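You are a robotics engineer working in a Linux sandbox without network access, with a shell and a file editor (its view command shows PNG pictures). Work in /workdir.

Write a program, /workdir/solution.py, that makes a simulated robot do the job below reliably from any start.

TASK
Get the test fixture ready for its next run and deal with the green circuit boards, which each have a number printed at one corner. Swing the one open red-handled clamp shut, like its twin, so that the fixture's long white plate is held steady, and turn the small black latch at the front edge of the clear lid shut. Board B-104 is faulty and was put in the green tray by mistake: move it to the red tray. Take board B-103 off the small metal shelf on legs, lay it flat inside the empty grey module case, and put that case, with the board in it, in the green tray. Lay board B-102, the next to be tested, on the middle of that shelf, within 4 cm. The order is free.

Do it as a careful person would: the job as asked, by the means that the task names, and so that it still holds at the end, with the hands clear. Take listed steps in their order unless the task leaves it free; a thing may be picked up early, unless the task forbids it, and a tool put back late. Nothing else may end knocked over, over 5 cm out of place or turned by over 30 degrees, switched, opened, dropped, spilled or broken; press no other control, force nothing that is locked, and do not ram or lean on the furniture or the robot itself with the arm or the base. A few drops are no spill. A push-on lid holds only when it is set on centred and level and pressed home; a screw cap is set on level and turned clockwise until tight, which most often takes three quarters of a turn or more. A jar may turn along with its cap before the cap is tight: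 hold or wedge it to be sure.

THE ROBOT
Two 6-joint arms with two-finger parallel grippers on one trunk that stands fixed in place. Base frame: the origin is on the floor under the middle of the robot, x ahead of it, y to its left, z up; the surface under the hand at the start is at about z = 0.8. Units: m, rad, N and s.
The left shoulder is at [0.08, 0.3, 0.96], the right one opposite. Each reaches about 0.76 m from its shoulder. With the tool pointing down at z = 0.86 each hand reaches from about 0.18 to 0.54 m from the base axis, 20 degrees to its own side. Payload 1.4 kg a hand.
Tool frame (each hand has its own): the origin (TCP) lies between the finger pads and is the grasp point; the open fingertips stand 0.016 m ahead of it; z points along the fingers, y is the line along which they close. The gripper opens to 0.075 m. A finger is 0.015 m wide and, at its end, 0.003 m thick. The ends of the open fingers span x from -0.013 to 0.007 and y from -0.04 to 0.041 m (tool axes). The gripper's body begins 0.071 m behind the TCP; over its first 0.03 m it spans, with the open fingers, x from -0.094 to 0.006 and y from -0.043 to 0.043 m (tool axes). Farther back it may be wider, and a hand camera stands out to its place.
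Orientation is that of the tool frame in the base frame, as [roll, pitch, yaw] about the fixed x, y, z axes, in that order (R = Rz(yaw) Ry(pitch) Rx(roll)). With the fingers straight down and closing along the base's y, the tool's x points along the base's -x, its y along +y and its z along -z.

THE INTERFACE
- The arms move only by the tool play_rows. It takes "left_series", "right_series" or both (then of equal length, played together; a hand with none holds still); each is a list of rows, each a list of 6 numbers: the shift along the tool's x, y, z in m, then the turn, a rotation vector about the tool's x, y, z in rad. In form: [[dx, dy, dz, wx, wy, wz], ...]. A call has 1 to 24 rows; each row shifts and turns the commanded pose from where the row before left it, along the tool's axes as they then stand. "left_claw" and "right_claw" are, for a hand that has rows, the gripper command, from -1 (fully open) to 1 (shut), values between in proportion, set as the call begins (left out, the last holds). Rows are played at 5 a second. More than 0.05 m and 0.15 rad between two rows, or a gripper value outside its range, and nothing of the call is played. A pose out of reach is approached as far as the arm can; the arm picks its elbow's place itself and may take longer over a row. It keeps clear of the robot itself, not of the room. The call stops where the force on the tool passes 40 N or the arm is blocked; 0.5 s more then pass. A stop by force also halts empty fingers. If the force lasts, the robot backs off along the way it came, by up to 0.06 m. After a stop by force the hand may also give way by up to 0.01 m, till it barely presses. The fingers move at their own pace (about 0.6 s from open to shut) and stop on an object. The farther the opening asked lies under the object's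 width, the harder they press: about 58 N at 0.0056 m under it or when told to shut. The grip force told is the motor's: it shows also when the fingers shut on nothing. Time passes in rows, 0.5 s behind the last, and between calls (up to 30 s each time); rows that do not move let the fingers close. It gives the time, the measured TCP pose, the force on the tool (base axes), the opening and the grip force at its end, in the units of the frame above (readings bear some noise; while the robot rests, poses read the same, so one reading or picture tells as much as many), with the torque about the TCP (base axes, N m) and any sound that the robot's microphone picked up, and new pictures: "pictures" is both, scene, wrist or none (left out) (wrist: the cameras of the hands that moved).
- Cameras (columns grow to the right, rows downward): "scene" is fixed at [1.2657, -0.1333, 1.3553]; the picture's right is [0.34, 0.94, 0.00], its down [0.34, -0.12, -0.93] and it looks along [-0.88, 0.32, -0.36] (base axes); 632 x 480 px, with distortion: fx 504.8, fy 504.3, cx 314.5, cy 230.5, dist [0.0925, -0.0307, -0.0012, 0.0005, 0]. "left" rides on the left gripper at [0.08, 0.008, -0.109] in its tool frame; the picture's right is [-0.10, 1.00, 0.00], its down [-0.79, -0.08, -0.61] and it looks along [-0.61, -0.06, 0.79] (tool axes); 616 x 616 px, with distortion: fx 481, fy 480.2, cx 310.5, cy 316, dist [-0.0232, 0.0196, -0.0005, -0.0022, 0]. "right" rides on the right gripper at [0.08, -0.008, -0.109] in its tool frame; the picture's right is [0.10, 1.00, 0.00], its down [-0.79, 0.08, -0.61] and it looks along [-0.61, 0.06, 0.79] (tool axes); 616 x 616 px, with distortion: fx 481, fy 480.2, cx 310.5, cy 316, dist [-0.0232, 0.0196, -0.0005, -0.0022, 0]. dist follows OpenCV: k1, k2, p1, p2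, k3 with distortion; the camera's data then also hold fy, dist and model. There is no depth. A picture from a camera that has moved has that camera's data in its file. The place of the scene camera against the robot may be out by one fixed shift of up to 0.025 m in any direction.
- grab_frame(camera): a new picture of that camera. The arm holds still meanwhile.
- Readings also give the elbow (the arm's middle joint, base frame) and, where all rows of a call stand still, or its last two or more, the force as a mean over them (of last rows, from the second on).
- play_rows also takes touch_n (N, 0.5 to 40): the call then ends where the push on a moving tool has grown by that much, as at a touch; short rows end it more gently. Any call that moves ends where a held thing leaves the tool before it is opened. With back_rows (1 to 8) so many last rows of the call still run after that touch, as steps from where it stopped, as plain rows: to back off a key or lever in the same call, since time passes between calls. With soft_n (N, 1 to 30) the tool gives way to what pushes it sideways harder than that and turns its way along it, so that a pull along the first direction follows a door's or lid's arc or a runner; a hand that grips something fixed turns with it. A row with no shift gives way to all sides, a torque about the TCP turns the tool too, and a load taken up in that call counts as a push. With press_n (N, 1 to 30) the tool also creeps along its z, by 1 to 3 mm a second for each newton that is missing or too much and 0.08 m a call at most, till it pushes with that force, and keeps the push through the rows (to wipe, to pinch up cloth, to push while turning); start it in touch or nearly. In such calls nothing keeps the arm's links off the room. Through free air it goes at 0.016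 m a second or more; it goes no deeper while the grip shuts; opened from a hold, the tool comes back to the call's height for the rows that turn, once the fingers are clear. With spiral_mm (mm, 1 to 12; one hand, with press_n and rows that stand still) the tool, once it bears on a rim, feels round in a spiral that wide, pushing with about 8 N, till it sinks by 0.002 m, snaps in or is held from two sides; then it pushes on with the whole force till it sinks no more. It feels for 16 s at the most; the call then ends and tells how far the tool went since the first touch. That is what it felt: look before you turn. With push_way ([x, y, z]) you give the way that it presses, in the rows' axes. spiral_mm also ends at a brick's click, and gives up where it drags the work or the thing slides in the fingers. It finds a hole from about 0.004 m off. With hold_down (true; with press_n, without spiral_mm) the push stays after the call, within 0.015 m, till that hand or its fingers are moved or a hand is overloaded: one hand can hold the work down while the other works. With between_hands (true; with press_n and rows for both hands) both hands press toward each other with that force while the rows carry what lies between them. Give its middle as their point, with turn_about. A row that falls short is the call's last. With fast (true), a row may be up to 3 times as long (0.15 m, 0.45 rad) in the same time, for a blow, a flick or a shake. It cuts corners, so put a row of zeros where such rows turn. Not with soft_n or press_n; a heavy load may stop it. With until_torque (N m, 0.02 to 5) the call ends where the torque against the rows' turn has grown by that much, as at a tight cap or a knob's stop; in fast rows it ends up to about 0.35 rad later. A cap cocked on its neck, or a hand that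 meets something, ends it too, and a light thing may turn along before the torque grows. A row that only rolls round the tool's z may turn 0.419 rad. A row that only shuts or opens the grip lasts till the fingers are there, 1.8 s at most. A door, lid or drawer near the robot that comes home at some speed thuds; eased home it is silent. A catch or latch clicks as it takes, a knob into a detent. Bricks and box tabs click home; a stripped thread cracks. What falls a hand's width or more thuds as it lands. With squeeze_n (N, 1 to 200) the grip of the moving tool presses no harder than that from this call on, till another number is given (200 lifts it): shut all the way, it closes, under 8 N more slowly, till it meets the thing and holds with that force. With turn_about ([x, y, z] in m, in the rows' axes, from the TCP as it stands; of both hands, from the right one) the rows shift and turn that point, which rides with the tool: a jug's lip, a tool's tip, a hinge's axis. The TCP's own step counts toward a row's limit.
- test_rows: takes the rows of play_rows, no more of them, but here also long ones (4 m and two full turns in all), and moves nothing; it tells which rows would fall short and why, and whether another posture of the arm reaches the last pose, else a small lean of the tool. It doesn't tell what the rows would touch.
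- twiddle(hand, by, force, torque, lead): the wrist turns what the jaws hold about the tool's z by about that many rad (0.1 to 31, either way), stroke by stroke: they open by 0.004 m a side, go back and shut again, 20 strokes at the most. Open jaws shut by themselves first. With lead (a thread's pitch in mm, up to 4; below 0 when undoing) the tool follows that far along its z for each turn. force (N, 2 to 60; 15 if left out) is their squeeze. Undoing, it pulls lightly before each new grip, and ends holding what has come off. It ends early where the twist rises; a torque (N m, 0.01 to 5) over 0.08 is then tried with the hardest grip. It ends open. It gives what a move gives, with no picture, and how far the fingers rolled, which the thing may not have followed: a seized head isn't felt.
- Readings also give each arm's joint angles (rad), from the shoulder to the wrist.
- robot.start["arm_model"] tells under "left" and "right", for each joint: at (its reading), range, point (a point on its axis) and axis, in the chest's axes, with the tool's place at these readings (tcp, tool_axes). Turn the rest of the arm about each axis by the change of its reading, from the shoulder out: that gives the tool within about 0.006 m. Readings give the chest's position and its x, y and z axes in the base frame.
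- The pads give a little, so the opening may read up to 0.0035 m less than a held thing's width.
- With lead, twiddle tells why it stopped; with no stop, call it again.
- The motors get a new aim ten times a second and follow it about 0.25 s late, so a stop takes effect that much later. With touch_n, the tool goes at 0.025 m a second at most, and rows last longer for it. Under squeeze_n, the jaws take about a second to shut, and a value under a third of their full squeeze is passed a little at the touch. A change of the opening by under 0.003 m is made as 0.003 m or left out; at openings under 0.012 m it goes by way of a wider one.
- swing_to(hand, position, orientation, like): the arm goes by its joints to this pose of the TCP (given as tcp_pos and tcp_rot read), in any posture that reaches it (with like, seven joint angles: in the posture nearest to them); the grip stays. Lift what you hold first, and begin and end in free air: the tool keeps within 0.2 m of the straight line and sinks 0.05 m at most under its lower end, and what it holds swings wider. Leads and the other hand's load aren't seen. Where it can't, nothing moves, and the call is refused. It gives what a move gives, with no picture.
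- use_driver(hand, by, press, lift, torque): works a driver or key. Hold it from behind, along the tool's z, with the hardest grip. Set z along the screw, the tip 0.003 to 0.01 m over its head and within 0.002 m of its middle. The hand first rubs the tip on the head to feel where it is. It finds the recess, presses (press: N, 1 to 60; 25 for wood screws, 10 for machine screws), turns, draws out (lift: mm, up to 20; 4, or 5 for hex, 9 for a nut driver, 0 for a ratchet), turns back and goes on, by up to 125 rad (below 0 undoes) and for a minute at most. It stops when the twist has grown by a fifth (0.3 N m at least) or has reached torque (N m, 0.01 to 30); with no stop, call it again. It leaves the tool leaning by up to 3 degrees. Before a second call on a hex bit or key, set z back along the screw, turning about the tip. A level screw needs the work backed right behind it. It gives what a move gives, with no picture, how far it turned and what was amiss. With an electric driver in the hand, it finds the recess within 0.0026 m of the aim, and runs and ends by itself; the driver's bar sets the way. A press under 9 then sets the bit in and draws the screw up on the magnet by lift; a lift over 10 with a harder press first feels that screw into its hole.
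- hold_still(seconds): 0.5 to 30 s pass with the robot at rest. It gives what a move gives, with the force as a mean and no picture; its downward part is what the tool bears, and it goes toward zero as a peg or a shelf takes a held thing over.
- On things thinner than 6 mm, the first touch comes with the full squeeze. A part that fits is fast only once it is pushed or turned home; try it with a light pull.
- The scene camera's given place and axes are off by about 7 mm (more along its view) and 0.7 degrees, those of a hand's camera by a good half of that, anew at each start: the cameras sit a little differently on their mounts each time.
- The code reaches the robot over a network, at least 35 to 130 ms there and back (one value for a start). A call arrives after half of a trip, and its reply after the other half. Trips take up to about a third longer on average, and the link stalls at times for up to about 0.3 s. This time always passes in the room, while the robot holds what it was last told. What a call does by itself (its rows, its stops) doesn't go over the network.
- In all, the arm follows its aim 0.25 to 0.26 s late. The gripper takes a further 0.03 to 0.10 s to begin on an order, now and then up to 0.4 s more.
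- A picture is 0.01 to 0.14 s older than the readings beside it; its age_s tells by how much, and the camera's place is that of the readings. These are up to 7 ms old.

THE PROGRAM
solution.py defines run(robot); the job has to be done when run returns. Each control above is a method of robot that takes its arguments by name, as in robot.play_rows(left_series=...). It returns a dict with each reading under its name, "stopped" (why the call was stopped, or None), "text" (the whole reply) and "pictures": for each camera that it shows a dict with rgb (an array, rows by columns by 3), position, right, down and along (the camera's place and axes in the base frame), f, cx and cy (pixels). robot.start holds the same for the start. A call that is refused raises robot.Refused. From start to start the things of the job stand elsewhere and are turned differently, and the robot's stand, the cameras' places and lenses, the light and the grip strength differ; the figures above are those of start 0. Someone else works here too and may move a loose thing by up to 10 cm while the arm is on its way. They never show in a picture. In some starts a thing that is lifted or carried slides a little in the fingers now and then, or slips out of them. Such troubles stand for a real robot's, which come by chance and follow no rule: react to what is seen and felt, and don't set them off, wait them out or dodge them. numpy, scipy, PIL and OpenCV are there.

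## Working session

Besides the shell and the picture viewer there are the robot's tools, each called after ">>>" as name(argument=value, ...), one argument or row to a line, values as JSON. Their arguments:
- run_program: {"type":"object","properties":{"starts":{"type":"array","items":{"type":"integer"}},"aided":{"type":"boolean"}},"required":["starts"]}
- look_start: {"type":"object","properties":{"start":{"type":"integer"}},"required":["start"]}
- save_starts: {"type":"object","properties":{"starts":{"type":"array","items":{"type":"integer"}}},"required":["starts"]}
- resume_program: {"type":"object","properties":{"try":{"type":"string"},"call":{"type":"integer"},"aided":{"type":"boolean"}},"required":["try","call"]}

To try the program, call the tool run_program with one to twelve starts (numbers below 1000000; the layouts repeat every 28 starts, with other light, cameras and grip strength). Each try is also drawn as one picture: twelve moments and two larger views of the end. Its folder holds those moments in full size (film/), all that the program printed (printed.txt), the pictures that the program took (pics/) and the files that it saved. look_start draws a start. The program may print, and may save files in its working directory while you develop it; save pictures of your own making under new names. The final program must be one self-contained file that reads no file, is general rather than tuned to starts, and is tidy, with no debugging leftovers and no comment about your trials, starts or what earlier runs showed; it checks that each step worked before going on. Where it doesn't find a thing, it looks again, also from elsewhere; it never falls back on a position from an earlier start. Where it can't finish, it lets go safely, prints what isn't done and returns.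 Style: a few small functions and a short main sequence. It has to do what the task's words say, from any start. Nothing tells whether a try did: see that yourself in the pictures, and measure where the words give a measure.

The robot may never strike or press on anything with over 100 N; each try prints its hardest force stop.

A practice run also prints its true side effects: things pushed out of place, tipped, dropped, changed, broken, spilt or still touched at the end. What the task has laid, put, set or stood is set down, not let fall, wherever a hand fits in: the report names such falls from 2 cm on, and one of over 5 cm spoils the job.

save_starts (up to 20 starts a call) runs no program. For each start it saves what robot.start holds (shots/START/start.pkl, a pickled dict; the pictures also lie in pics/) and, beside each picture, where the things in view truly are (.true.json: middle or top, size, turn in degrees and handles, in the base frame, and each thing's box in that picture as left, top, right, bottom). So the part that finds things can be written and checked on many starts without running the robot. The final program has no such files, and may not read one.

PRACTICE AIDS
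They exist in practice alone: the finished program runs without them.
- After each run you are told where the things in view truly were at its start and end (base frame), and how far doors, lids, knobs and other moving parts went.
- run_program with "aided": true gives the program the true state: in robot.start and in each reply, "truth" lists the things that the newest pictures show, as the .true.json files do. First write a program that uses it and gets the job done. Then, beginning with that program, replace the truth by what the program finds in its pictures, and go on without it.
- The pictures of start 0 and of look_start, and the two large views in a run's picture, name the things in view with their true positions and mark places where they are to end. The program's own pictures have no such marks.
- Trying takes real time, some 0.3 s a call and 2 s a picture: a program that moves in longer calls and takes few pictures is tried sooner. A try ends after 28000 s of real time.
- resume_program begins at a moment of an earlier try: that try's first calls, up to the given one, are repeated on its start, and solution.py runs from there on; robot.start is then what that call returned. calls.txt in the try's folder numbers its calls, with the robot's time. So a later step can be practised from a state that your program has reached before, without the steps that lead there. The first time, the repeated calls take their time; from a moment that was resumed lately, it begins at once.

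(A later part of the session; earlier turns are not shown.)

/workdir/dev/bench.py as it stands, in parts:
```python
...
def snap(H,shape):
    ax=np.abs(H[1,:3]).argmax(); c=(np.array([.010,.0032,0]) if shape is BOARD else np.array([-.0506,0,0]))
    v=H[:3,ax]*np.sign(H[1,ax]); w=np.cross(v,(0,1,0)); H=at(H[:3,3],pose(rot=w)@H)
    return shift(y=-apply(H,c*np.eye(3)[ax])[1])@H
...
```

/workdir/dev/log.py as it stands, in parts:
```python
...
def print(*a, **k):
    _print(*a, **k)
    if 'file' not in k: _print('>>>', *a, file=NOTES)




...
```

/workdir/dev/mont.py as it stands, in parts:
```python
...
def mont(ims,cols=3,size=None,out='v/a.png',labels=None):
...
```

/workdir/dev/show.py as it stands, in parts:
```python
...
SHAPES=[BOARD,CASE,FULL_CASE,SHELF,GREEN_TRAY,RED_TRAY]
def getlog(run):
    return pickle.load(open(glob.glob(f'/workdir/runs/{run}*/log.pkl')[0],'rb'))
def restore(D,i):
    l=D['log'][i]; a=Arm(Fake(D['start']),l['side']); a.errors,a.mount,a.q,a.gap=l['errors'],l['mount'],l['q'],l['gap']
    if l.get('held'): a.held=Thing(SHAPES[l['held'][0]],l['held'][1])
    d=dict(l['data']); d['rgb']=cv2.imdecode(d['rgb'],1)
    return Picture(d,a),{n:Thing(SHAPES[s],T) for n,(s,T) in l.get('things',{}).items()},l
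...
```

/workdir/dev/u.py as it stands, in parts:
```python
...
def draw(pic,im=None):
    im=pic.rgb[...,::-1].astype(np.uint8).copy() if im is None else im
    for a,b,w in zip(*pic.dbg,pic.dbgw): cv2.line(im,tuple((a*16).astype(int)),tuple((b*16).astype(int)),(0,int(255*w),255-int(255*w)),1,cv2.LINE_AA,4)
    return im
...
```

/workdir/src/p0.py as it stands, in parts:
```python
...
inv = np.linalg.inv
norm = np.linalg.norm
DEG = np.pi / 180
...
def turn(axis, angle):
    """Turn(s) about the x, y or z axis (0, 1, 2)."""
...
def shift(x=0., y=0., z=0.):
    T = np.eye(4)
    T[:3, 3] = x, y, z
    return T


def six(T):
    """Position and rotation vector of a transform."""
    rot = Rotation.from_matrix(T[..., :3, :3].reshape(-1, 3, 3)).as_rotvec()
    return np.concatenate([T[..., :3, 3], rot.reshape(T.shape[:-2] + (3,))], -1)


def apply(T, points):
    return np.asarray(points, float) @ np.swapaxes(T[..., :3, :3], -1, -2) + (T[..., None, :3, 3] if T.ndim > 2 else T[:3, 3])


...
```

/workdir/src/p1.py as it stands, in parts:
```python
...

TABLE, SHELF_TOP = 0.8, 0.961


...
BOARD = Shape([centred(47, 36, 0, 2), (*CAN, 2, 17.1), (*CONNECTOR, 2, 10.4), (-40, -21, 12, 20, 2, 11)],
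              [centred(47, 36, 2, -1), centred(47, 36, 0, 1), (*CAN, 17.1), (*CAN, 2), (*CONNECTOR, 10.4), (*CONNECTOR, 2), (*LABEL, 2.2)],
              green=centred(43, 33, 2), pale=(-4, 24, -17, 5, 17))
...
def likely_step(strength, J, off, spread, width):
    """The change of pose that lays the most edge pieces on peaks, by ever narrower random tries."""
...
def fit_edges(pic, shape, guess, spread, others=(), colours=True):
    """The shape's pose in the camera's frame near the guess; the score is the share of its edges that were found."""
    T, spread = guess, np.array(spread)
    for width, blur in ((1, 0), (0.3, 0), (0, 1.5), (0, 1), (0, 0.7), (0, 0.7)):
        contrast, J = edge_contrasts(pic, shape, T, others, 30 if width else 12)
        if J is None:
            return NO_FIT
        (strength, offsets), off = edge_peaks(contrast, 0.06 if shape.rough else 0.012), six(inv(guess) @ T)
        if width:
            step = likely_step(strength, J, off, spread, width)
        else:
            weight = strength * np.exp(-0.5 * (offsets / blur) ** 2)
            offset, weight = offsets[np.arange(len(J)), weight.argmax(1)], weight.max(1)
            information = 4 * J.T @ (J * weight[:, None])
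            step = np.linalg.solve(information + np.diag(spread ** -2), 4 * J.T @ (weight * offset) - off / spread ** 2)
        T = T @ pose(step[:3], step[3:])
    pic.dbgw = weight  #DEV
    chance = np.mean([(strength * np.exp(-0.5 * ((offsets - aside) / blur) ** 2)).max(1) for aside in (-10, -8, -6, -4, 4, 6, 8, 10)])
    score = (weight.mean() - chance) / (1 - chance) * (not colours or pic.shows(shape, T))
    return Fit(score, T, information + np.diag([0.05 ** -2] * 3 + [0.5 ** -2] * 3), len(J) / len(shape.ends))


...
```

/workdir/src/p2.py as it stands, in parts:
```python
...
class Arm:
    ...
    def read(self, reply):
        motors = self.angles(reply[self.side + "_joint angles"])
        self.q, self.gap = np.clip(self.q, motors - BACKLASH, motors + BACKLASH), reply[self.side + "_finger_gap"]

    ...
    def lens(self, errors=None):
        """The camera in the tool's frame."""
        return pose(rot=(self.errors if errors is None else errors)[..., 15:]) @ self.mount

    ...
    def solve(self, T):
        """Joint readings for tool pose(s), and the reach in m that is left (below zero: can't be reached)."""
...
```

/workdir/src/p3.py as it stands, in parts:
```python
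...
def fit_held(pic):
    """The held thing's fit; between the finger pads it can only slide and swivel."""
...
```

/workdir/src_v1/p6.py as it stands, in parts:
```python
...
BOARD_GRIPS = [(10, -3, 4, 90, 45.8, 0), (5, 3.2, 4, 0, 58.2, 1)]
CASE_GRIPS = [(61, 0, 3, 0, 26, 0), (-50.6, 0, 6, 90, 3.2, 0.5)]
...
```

View /workdir/v/a.png

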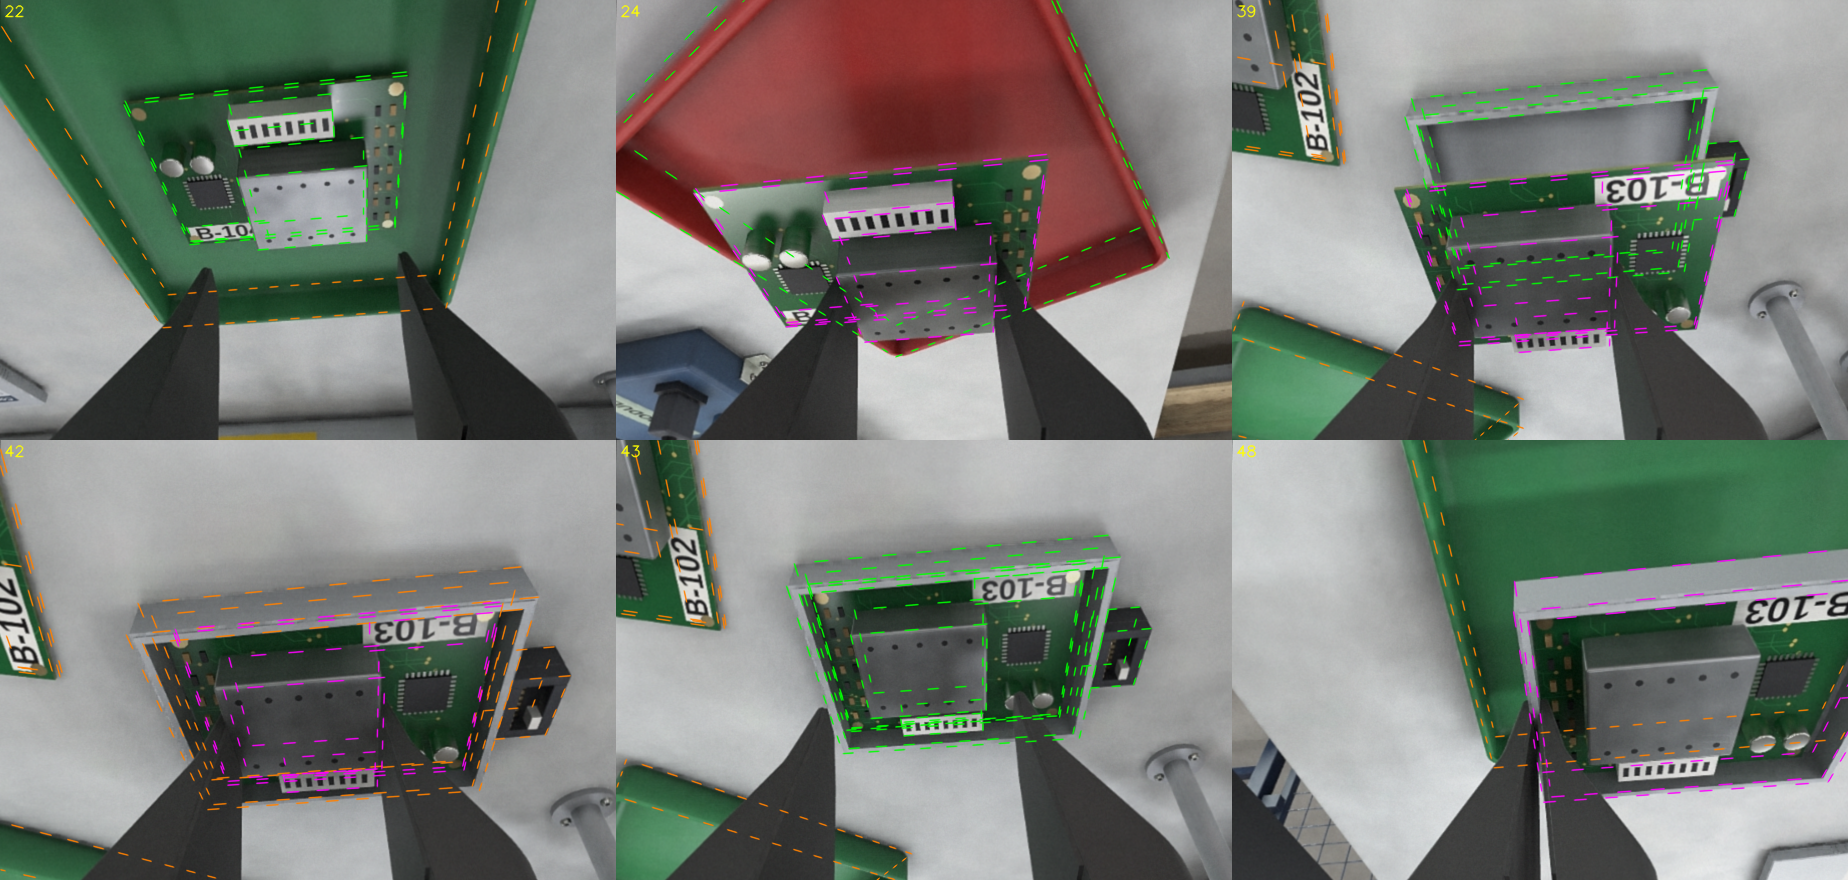

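```bash
cd /workdir; cat > dev/t40.py <<'E'
from show import *
import p1,p3
D=getlog('007_start0')
ref=D['log'][41]['held'][1]
ims=[]
for i in (38,39,40,42):
    pic,things,l=restore(D,i); lens=pic.arm.lens(); held=pic.arm.held
    across=np.abs(ref[1,:3]); spread=np.r_[0.004-0.0035*across,0.006+0.06*across]
    for name,G,sp in (('ref',ref,spread*.15),('ref',ref,spread),('log',held.pose,spread*.15)):
        f=fit_edges(pic,BOARD,inv(lens)@G,sp,colours=False)
        print(i,name,'%.2f'%f.score,(lens@f.pose-ref)[:3,3]*1000,six(inv(ref)@lens@f.pose)[3:]/DEG)
        if i==39 and sp[0]<spread[0]: ims.append(cv2.resize(draw(pic)[130:370,140:560],None,fx=2,fy=2,interpolation=cv2.INTER_CUBIC))
mont(ims,2)
E
./py dev/t40.py
```

```text
38 ref 0.64 [-0.41  0.1   0.6 ] [ 0.1   0.01 -0.01]
38 ref 0.68 [-0.48  0.3   0.77] [ 0.09 -0.12 -0.06]
38 log 0.68 [-2.56  1.42  3.89] [ 2.3  -0.49 -0.35]
39 ref 0.61 [-0.35  0.09  0.55] [0.2  0.01 0.01]
39 ref 0.65 [-0.51  0.24  0.8 ] [ 0.27 -0.03  0.07]
39 log 0.61 [-3.4   1.52  4.43] [ 1.47 -0.26 -0.52]
40 ref 0.71 [-0.29  0.09  0.46] [ 0.2   0.02 -0.  ]
40 ref 0.74 [-0.42  0.22  0.67] [0.29 0.05 0.04]
40 log 0.74 [-0.37  0.29  0.6 ] [ 0.25 -0.21 -0.14]
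42 ref 0.42 [ 0.17 -0.03 -0.29] [ 0.07 -0.02  0.03]
42 ref 0.44 [ 0.16 -0.09 -0.28] [0.12 0.02 0.32]
42 log 0.44 [-3.85  1.46  4.79] [ 1.63  0.53 -0.31]
```

View /workdir/v/a.png

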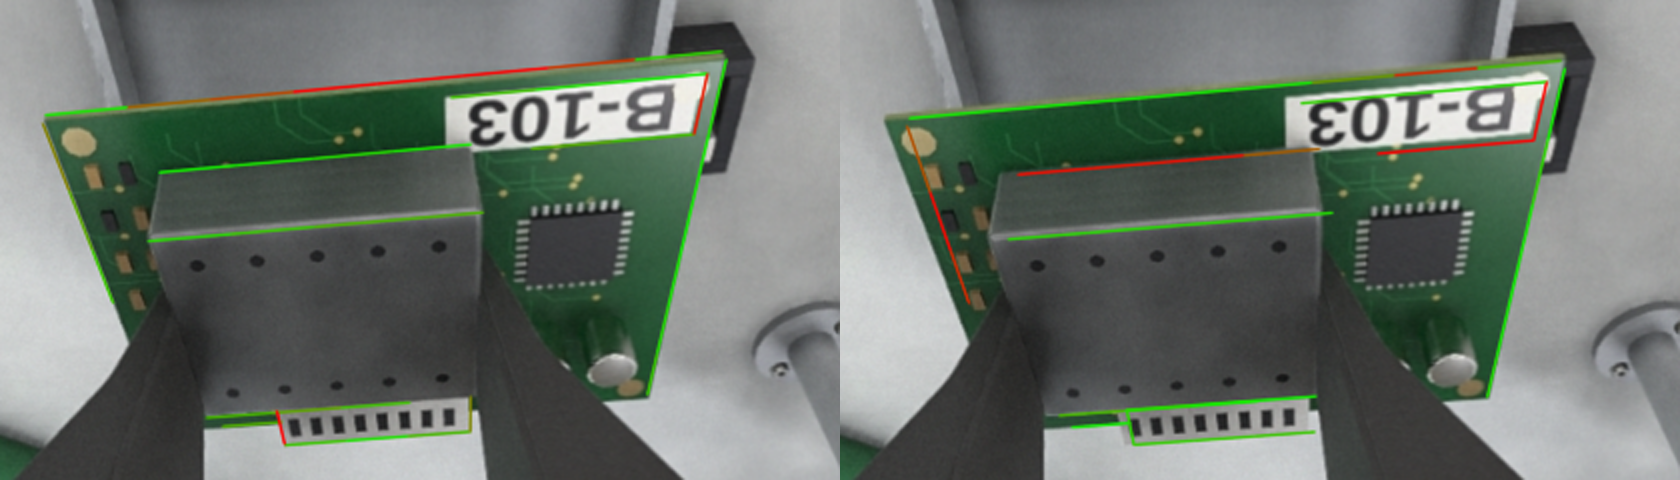

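```bash
cd /workdir; cat > dev/t41.py <<'E'
from show import *
from p6 import *
np.set_printoptions(precision=1)
for run in ('006_start4','007_start0','007_start4'):
    try: D=getlog(run)
    except Exception as e: print(run,'no log'); continue
    for i,l in enumerate(D['log']):
        if l.get('held'):
            sh=SHAPES[l['held'][0]]; H=l['held'][1]
            rows=BOARD_GRIPS if sh is BOARD else CASE_GRIPS
            r=min(rows,key=lambda r:abs(r[4]/1000-l['gap']))
            c=apply(H,np.array(r[:3])/1000); ax=H[:3,:3]@np.array([-np.sin(r[3]*DEG),np.cos(r[3]*DEG),0]); ax*=np.sign(ax[1])
            print(run[-1],i,l['side'][0],r[4],'gap %.1f'%(l['gap']*1000),'c',c*1000,'ax',ax[[0,2]]/DEG,'tilt %.1f'%(np.arccos(-H[2,2])/DEG))
E
./py dev/t41.py; sed -n 1,60p dev/bench.py | grep -n "def snap" -A8
```

```text
4 23 l 45.8 gap 45.2 c [ 1.1 -0.2 18.2] ax [ 0.4 -0.5] tilt 10.4
4 24 l 45.8 gap 44.9 c [ 1.1 -0.2 18.2] ax [ 0.4 -0.5] tilt 10.4
4 25 l 45.8 gap 44.9 c [ 5.2  2.6 19.3] ax [ 0.9 -5. ] tilt 7.2
4 26 l 45.8 gap 44.9 c [ 3.3  0.9 24.1] ax [ 0.8 -4.1] tilt 4.5
4 27 l 45.8 gap 44.9 c [ 3.1  0.2 30.8] ax [-0.1 -0.4] tilt 9.4
4 28 l 45.8 gap 44.9 c [ 3.3 -0.1 31.1] ax [-0.3  0.2] tilt 10.2
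4 29 l 45.8 gap 44.9 c [ 3.2  0.1 31.3] ax [-0.1 -0. ] tilt 10.3
4 30 l 45.8 gap 44.9 c [ 3.3  0.1 31. ] ax [-0.1 -0.4] tilt 10.4
4 31 l 45.8 gap 44.9 c [ 3.3  0.  30.7] ax [-0.2 -0.8] tilt 10.7
4 32 l 45.8 gap 44.9 c [ 3.2  0.1 31. ] ax [-0.2 -0.2] tilt 10.3
4 33 l 45.8 gap 44.9 c [ 3.2  0.1 31. ] ax [-0.2 -0.2] tilt 10.3
4 34 l 45.8 gap 44.9 c [ 3.2  0.1 31.1] ax [-0.1 -0. ] tilt 10.1
4 35 l 45.8 gap 44.9 c [ 3.2  0.1 31.1] ax [-0.1 -0. ] tilt 10.1
4 36 l 45.8 gap 44.9 c [ 3.2  0.  30.6] ax [-0.1 -0.5] tilt 9.8
4 37 l 45.8 gap 44.9 c [ 3.1 -0.  30.9] ax [-0.2 -0.1] tilt 9.9
4 38 l 45.8 gap 44.9 c [ 3.2 -0.1 30.8] ax [-0.2 -0.4] tilt 10.1
4 39 l 45.8 gap 44.9 c [ 3.2 -0.  30.9] ax [-0.1 -0.3] tilt 10.0
4 40 l 45.8 gap 44.9 c [ 3.2 -0.  30.9] ax [-0.1 -0.3] tilt 10.0
4 41 l 45.8 gap 44.9 c [ 3.1  0.  31.3] ax [-0.1  0.3] tilt 10.1
4 42 l 45.8 gap 44.9 c [ 3.1  0.  31.3] ax [-0.1  0.3] tilt 10.1
0 23 l 45.8 gap 44.9 c [ 0.9 -0.2 18.6] ax [ 0.  -0.2] tilt 20.5
0 24 l 45.8 gap 44.9 c [ 1.  -0.3 18.6] ax [-0.  -0.1] tilt 20.9
0 25 l 45.8 gap 44.9 c [ 0.9 -0.3 18.6] ax [-0.1 -0.1] tilt 20.9
0 31 l 58.2 gap 56.8 c [ 0.9  0.1 20.7] ax [0.  0.1] tilt 40.2
0 32 l 58.2 gap 56.8 c [ 0.9  0.1 20.6] ax [0.1 0.2] tilt 39.9
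0 33 l 58.2 gap 56.8 c [ 0.8  0.  20.8] ax [-0.1  0.2] tilt 40.0
0 38 l 45.8 gap 44.9 c [-0.8  1.3 20.6] ax [-0.4  0.8] tilt 9.5
0 39 l 45.8 gap 44.9 c [-1.6  1.3 21. ] ax [-0.6  0.7] tilt 10.3
0 40 l 45.8 gap 44.9 c [ 1.3  0.1 17.1] ax [-0.3  0.5] tilt 11.6
0 41 l 45.8 gap 44.9 c [ 1.6 -0.2 16.6] ax [-0.2  0.3] tilt 11.8
0 42 l 45.8 gap 44.9 c [-2.   1.2 21.5] ax [-0.6 -0.2] tilt 10.2
0 47 l 3.2 gap 2.0 c [ 2.1  0.3 17.4] ax [-0.4  0.6] tilt 11.1
0 48 l 3.2 gap 2.0 c [ 2.4 -0.3 17.1] ax [-0.3  0.5] tilt 11.4
0 49 l 3.2 gap 2.0 c [ 2.4 -0.3 17.2] ax [-0.3  0.4] tilt 11.4
0 50 l 3.2 gap 2.0 c [ 2.2 -0.2 17.4] ax [-0.2  0.3] tilt 11.2
0 51 l 3.2 gap 2.0 c [ 1.7 -0.5 19.9] ax [-0.4  0.6] tilt 11.9
0 72 l 58.2 gap 56.8 c [ 1.9 -0.7 20. ] ax [-0.7  0.9] tilt 40.6
0 73 l 58.2 gap 56.8 c [ 2.2 -0.7 19.8] ax [-0.8  0.7] tilt 40.9
0 74 l 58.2 gap 56.8 c [ 2.  -0.8 20. ] ax [-0.8  0.8] tilt 40.9
4 23 l 45.8 gap 44.9 c [-0.5 -0.3 18.5] ax [ 0.1 -0.2] tilt 9.6
4 24 l 45.8 gap 44.9 c [-1.9 -1.2 20.4] ax [-0.3  0.4] tilt 8.2
4 25 l 45.8 gap 44.9 c [-1.5 -1.  20.3] ax [0.1 0. ] tilt 8.7
4 31 l 45.8 gap 45.2 c [ 0.8 -0.5 20.1] ax [-0.2  0.4] tilt 39.0
4 32 l 45.8 gap 45.2 c [ 1.1 -0.2 20.8] ax [ 0.4 -0.5] tilt 40.3
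4 33 l 45.8 gap 45.2 c [ 1.  -0.2 21. ] ax [ 0.5 -0.6] tilt 40.2
4 34 l 45.8 gap 44.9 c [ 3.4 -0.5 21.9] ax [ 0.1 -0.4] tilt 43.4
4 35 l 45.8 gap 44.9 c [ 1.5  1.  25.1] ax [0.  0.2] tilt 43.0
4 40 l 45.8 gap 44.9 c [ 1.3 -0.3 19.3] ax [-0.   0.6] tilt 20.3
4 41 l 45.8 gap 44.9 c [-0.7  1.3 22.8] ax [-0.5  1.4] tilt 18.4
4 42 l 45.8 gap 44.9 c [-0.8  1.4 23. ] ax [-0.5  1.4] tilt 18.3
4 43 l 45.8 gap 44.9 c [ 1.3 -0.3 19.3] ax [0.  0.4] tilt 20.4
4 44 l 45.8 gap 44.9 c [ 1.6 -0.2 18.9] ax [-0.2  0.7] tilt 20.5
4 45 l 45.8 gap 44.9 c [-8.3  1.  25.5] ax [-0.5  0.4] tilt 18.4
4 51 l 3.2 gap 2.0 c [ 0.2 -0.2 20.8] ax [-0.1  0.4] tilt 10.8
4 52 l 3.2 gap 2.0 c [ 0.5 -0.3 20.3] ax [-0.1  0.4] tilt 11.1
4 53 l 3.2 gap 2.0 c [ 0.6 -0.2 20.3] ax [-0.   0.3] tilt 11.1
4 54 l 3.2 gap 2.0 c [ 0.3 -0.2 20.7] ax [-0.1  0.3] tilt 11.0
4 55 l 3.2 gap 2.0 c [ 2.6  0.  16.9] ax [-0.1  0.2] tilt 12.6
4 84 l 58.2 gap 56.9 c [ 1.3 -0.7 20. ] ax [-0.7  0.6] tilt 29.7
4 85 l 58.2 gap 56.9 c [ 1.5 -0.7 19.8] ax [-0.6  0.5] tilt 29.9
4 86 l 58.2 gap 56.9 c [ 1.3 -0.7 19.6] ax [-0.6  0.4] tilt 29.5
48:def snap(H,shape):
49-    ax=np.abs(H[1,:3]).argmax(); c=(np.array([.010,.0032,0]) if shape is BOARD else np.array([-.0506,0,0]))
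50-    v=H[:3,ax]*np.sign(H[1,ax]); w=np.cross(v,(0,1,0)); H=at(H[:3,3],pose(rot=w)@H)
51-    return shift(y=-apply(H,c*np.eye(3)[ax])[1])@H
52-if __name__=='__main__':
53-    R=sum(Pool(2).map(job,sys.argv[1:],1),[]); pickle.dump(R,open('/tmp/bench.pkl','wb'))
54-    for k in sorted({r[2] for r in R}):
55-        A=np.array([r[3:8] for r in R if r[2]==k]); ok=A[:,0]>.4; e=norm(A[:,2:],axis=1)
56-        print(f'{k:16s} n={len(A):3d} found {ok.mean():.2f} score {np.median(A[:,0]):.2f} err med {np.median(e[ok]) if ok.any() else 0:.1f} >2.5mm {(e[ok]>2.5).mean():.2f} bad:',sorted({f"{r[0][-2:]}#{r[1]}" for r in R if r[2]==k and (r[3]<.4 or norm(r[5:8])>2.5)})[:9])
```

```bash
cd /workdir; sed -n 1,47p dev/bench.py
```

```text
"""bench.py runs...: refits all logged looks from disturbed true poses"""
from show import *
from multiprocessing import Pool
import p1,p3
cv2.setNumThreads(1)
def truth(l):
    tr=l['truth'] or []; tr=tr['things'] if isinstance(tr,dict) else tr; out=[]
    for t in tr:
        n=t['name']
        if n=='circuit board' and 'yaw' in t: out.append((BOARD,pose(t['centre'][:2]+[t['centre'][2]-.009],[0,0,t['yaw']*DEG])))
        if n=='grey module case' and 'yaw' in t: out.append((CASE,pose(t['centre'][:2]+[t['centre'][2]-.0073],[0,0,(t['yaw']+90)*DEG])@shift(-.0085)))
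    return out
def match(l,shape,T):
    c=[(norm(P[:3,3]-T[:3,3]),P) for s,P in truth(l) if s is shape or(s is CASE and shape is FULL_CASE)]
    c=min(c,key=lambda c:c[0]) if c else (1,None)
    return c[1] if c[0]<.03 and abs(six(inv(c[1])@T)[5])<.3 else None
def job(run):
    D=getlog(run); idx=[i for i,l in enumerate(D['log']) if 'fits' in l]; rng=np.random.default_rng(0); out=[]; pics={}
    last={l['side']:l['errors'] for l in D['log']}; pairs={'left':[],'right':[]}
    for i in idx:
        pic,things,l=pics[i]=restore(D,i); pic.arm.errors=last[l['side']]
        for n,f in l['fits'].items():
            if things[n].shape in(BOARD,CASE,FULL_CASE) and f[3]>.45 and f[0]>.55:
                T=pic.camera()@f[1]; P=match(l,things[n].shape,T)
                if P is not None: pairs[l['side']].append((P,T))
    G={s:(lambda x:pose(x[:3],x[3:]))(least_squares(lambda x:np.r_[np.ravel([(pose(x[:3],x[3:])@P-T)[:3,3] for P,T in pr]),x[3:]*.02],np.zeros(6),loss='cauchy',f_scale=.001).x) for s,pr in pairs.items() if pr}
    for i in idx:
        pic,things,l=pics[i]; g=G.get(l['side'])
        if g is None: continue
        a=pic.arm
        if a.held:
            H=a.held.pose; P=match(l,a.held.shape,a.tool()@H)
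            if P is not None:
                P=g@P; H0=inv(a.tool())@P; ax=np.abs(H0[1,:3]).argmax()
                for k in range(3):
                    a.held.pose=snap(shift(*rng.normal(0,.002,3))@H0,a.held.shape); f=fit_held(pic)
                    out.append((run,i,'held '+('board' if a.held.shape is BOARD else 'case'),f.score,f.share,*(((a.tool()@a.lens()@f.pose)-P)[:3,3]*1000 if f.pose is not None else [0,0,0]),0))
                a.held.pose=a.lens()@f.pose if f.pose is not None else H
        for n,t in things.items():
            P=match(l,t.shape,t.pose) if t.shape in(BOARD,CASE,FULL_CASE) else None
            if P is None: continue
            P=g@P; P[:3,:3]=levelled(P)[:3,:3]; d=norm((inv(pic.camera())@P)[:3,3]); keep=t.pose
            for k in range(3):
                t.pose=P@pose(rng.normal(0,1,3)*(.0015,.0015,.0007),(0,0,rng.normal()*.01)); f=fit_near(pic,t,list(things.values()))
                if f.pose is not None and f.share>.27: out.append((run,i,('board' if t.shape is BOARD else 'case' if t.shape is CASE else 'full')+(' near' if d<.24 else ' far')+('+load' if a.held else ''),f.score,f.share,*((pic.camera()@f.pose)-P)[:3,3]*1000,n))
            t.pose=keep
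    return out
```

```bash
cd /workdir; cp -r src src_v2; python3 - <<'E'
p=open('src/p1.py').read()
p=p.replace('''        if width:
            step = likely_step(strength, J, off, spread, width)''','''        leverage = np.einsum("ij,ji->i", J, np.linalg.solve(J.T @ J + np.diag(spread ** -2), J.T)) ** POWER
        worth = leverage / leverage.mean()
        if width:
            step = likely_step(strength * worth[:, None], J, off, spread, width)''')
p=p.replace('''    chance = np.mean([(strength * np.exp(-0.5 * ((offsets - aside) / blur) ** 2)).max(1) for aside''','''    chance = np.mean([(strength * np.exp(-0.5 * ((offsets - aside) / blur) ** 2)).max(1) * worth for aside''')
p=p.replace('score = (weight.mean() - chance)','score = (np.mean(weight * worth) - chance)')
p=p.replace('TABLE, SHELF_TOP = 0.8, 0.961','TABLE, SHELF_TOP = 0.8, 0.961\nPOWER = float(__import__("os").environ.get("POWER", 0))')
open('src/p1.py','w').write(p)
E
cat > dev/t42.py <<'E'
"""held bench"""
from show import *
from bench import *
import p3,os
def job2(run):
    D=getlog(run); out=[]; rng=np.random.default_rng(1); H=[(i,l) for i,l in enumerate(D['log']) if l.get('held')]
    for i,l in H:
        if (run,i) not in GOLD: continue
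        pic,things,l=restore(D,i); a=pic.arm; G=D['log'][GOLD[run,i]]['held'][1]
        for kind,d,sw in [('still',rng.normal(0,.001,3),0)]*1+[('small',np.array([rng.normal(0,.002),0,-rng.uniform(.002,.005)]),rng.normal(0,.02)),('big',np.array([rng.normal(0,.004),0,-rng.uniform(.006,.014)]),rng.normal(0,.05))]:
            a.held.pose=snap(shift(*d)@turn(1,sw)@G,a.held.shape); f=fit_held(pic)
            e=np.zeros(3) if f.pose is None else (a.lens()@f.pose-G)[:3,3]*1000
            out.append((run,i,kind+(' board' if a.held.shape is BOARD else ' case'),f.score,f.share,*e))
    return out
GOLD={}
for run,groups in {'006_start4':[([23,24],23),(range(28,43,3),33)],'007_start0':[([23,24,25],24),([31,32,33],32),([38,39,40,41,42],41),([47,48,49,50,51],49),([72,73,74],73)],'007_start4':[([23,24,25],23),([31,32,33],32),([40,41,42,43,44],43),([51,52,53,54],53),([84,85,86],85)]}.items():
    for idx,g in groups:
        for i in idx: GOLD[run,i]=g
if __name__=='__main__':
    R=sum(Pool(2).map(job2,sorted({r for r,_ in GOLD}),1),[])
    for k in sorted({r[2] for r in R}):
        A=np.array([r[3:8] for r in R if r[2]==k]); ok=A[:,0]>.35; e=norm(A[:,2:],axis=1)
        print(f'{k:12s} n={len(A):3d} found {ok.mean():.2f} score {np.median(A[:,0]):.2f} err med {np.median(e[ok]):.1f} >2mm {(e[ok]>2).mean():.2f} bad:',sorted({f"{r[0][2]}{r[0][-1]}#{r[1]}:{r[3]:.2f}:{norm(r[5:8]):.0f}" for r in R if r[2]==k and (r[3]<.35 or norm(r[5:8])>2)})[:9])
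E
for P in 0 0.5 1; do echo POWER $P; POWER=$P ./py dev/t42.py; done
```

```text
POWER 0
big board    n= 35 found 1.00 score 0.63 err med 0.2 >2mm 0.14 bad: ['64#24:0.69:12', '64#28:0.37:11', '70#25:0.37:4', '70#74:0.50:3', '74#25:0.36:13']
big case     n=  9 found 1.00 score 0.55 err med 2.1 >2mm 0.56 bad: ['70#51:0.50:2', '74#51:0.48:11', '74#52:0.58:3', '74#53:0.58:15', '74#54:0.55:2']
small board  n= 35 found 1.00 score 0.65 err med 0.2 >2mm 0.06 bad: ['64#24:0.68:12', '70#74:0.51:3']
small case   n=  9 found 1.00 score 0.55 err med 2.1 >2mm 0.56 bad: ['70#51:0.48:2', '74#51:0.48:11', '74#52:0.58:3', '74#53:0.58:3', '74#54:0.55:2']
still board  n= 35 found 1.00 score 0.64 err med 0.2 >2mm 0.03 bad: ['64#24:0.69:13']
still case   n=  9 found 1.00 score 0.55 err med 0.9 >2mm 0.44 bad: ['70#51:0.50:2', '74#52:0.58:3', '74#53:0.58:3', '74#54:0.55:2']
POWER 0.5
big board    n= 35 found 1.00 score 0.66 err med 0.3 >2mm 0.14 bad: ['64#24:0.70:12', '64#28:0.38:7', '70#25:0.38:8', '70#74:0.52:3', '74#25:0.36:13']
big case     n=  9 found 1.00 score 0.56 err med 0.9 >2mm 0.44 bad: ['70#51:0.51:2', '74#52:0.61:3', '74#53:0.61:15', '74#54:0.56:2']
small board  n= 35 found 1.00 score 0.66 err med 0.2 >2mm 0.03 bad: ['64#24:0.70:13']
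small case   n=  9 found 1.00 score 0.56 err med 2.2 >2mm 0.56 bad: ['70#51:0.48:2', '74#51:0.48:11', '74#52:0.61:3', '74#53:0.61:12', '74#54:0.56:2']
still board  n= 35 found 1.00 score 0.66 err med 0.2 >2mm 0.06 bad: ['64#24:0.70:13', '70#32:0.66:3']
still case   n=  9 found 1.00 score 0.56 err med 1.3 >2mm 0.44 bad: ['70#51:0.49:2', '74#52:0.61:3', '74#53:0.61:3', '74#54:0.56:2']
POWER 1
big board    n= 35 found 1.00 score 0.67 err med 0.2 >2mm 0.11 bad: ['64#24:0.71:12', '64#28:0.43:7', '70#25:0.43:5', '70#42:0.53:13']
big case     n=  9 found 1.00 score 0.58 err med 2.2 >2mm 0.56 bad: ['70#51:0.51:2', '74#51:0.58:11', '74#52:0.64:12', '74#53:0.64:12', '74#54:0.56:2']
small board  n= 35 found 1.00 score 0.68 err med 0.2 >2mm 0.06 bad: ['64#24:0.71:12', '70#32:0.70:3']
small case   n=  9 found 1.00 score 0.59 err med 2.1 >2mm 0.56 bad: ['70#51:0.52:2', '74#51:0.59:9', '74#52:0.63:3', '74#53:0.64:5', '74#54:0.56:2']
still board  n= 35 found 1.00 score 0.68 err med 0.2 >2mm 0.06 bad: ['64#24:0.71:13', '70#32:0.70:3']
still case   n=  9 found 1.00 score 0.56 err med 1.3 >2mm 0.44 bad: ['70#51:0.50:2', '74#52:0.63:3', '74#53:0.63:2', '74#54:0.56:2']
```

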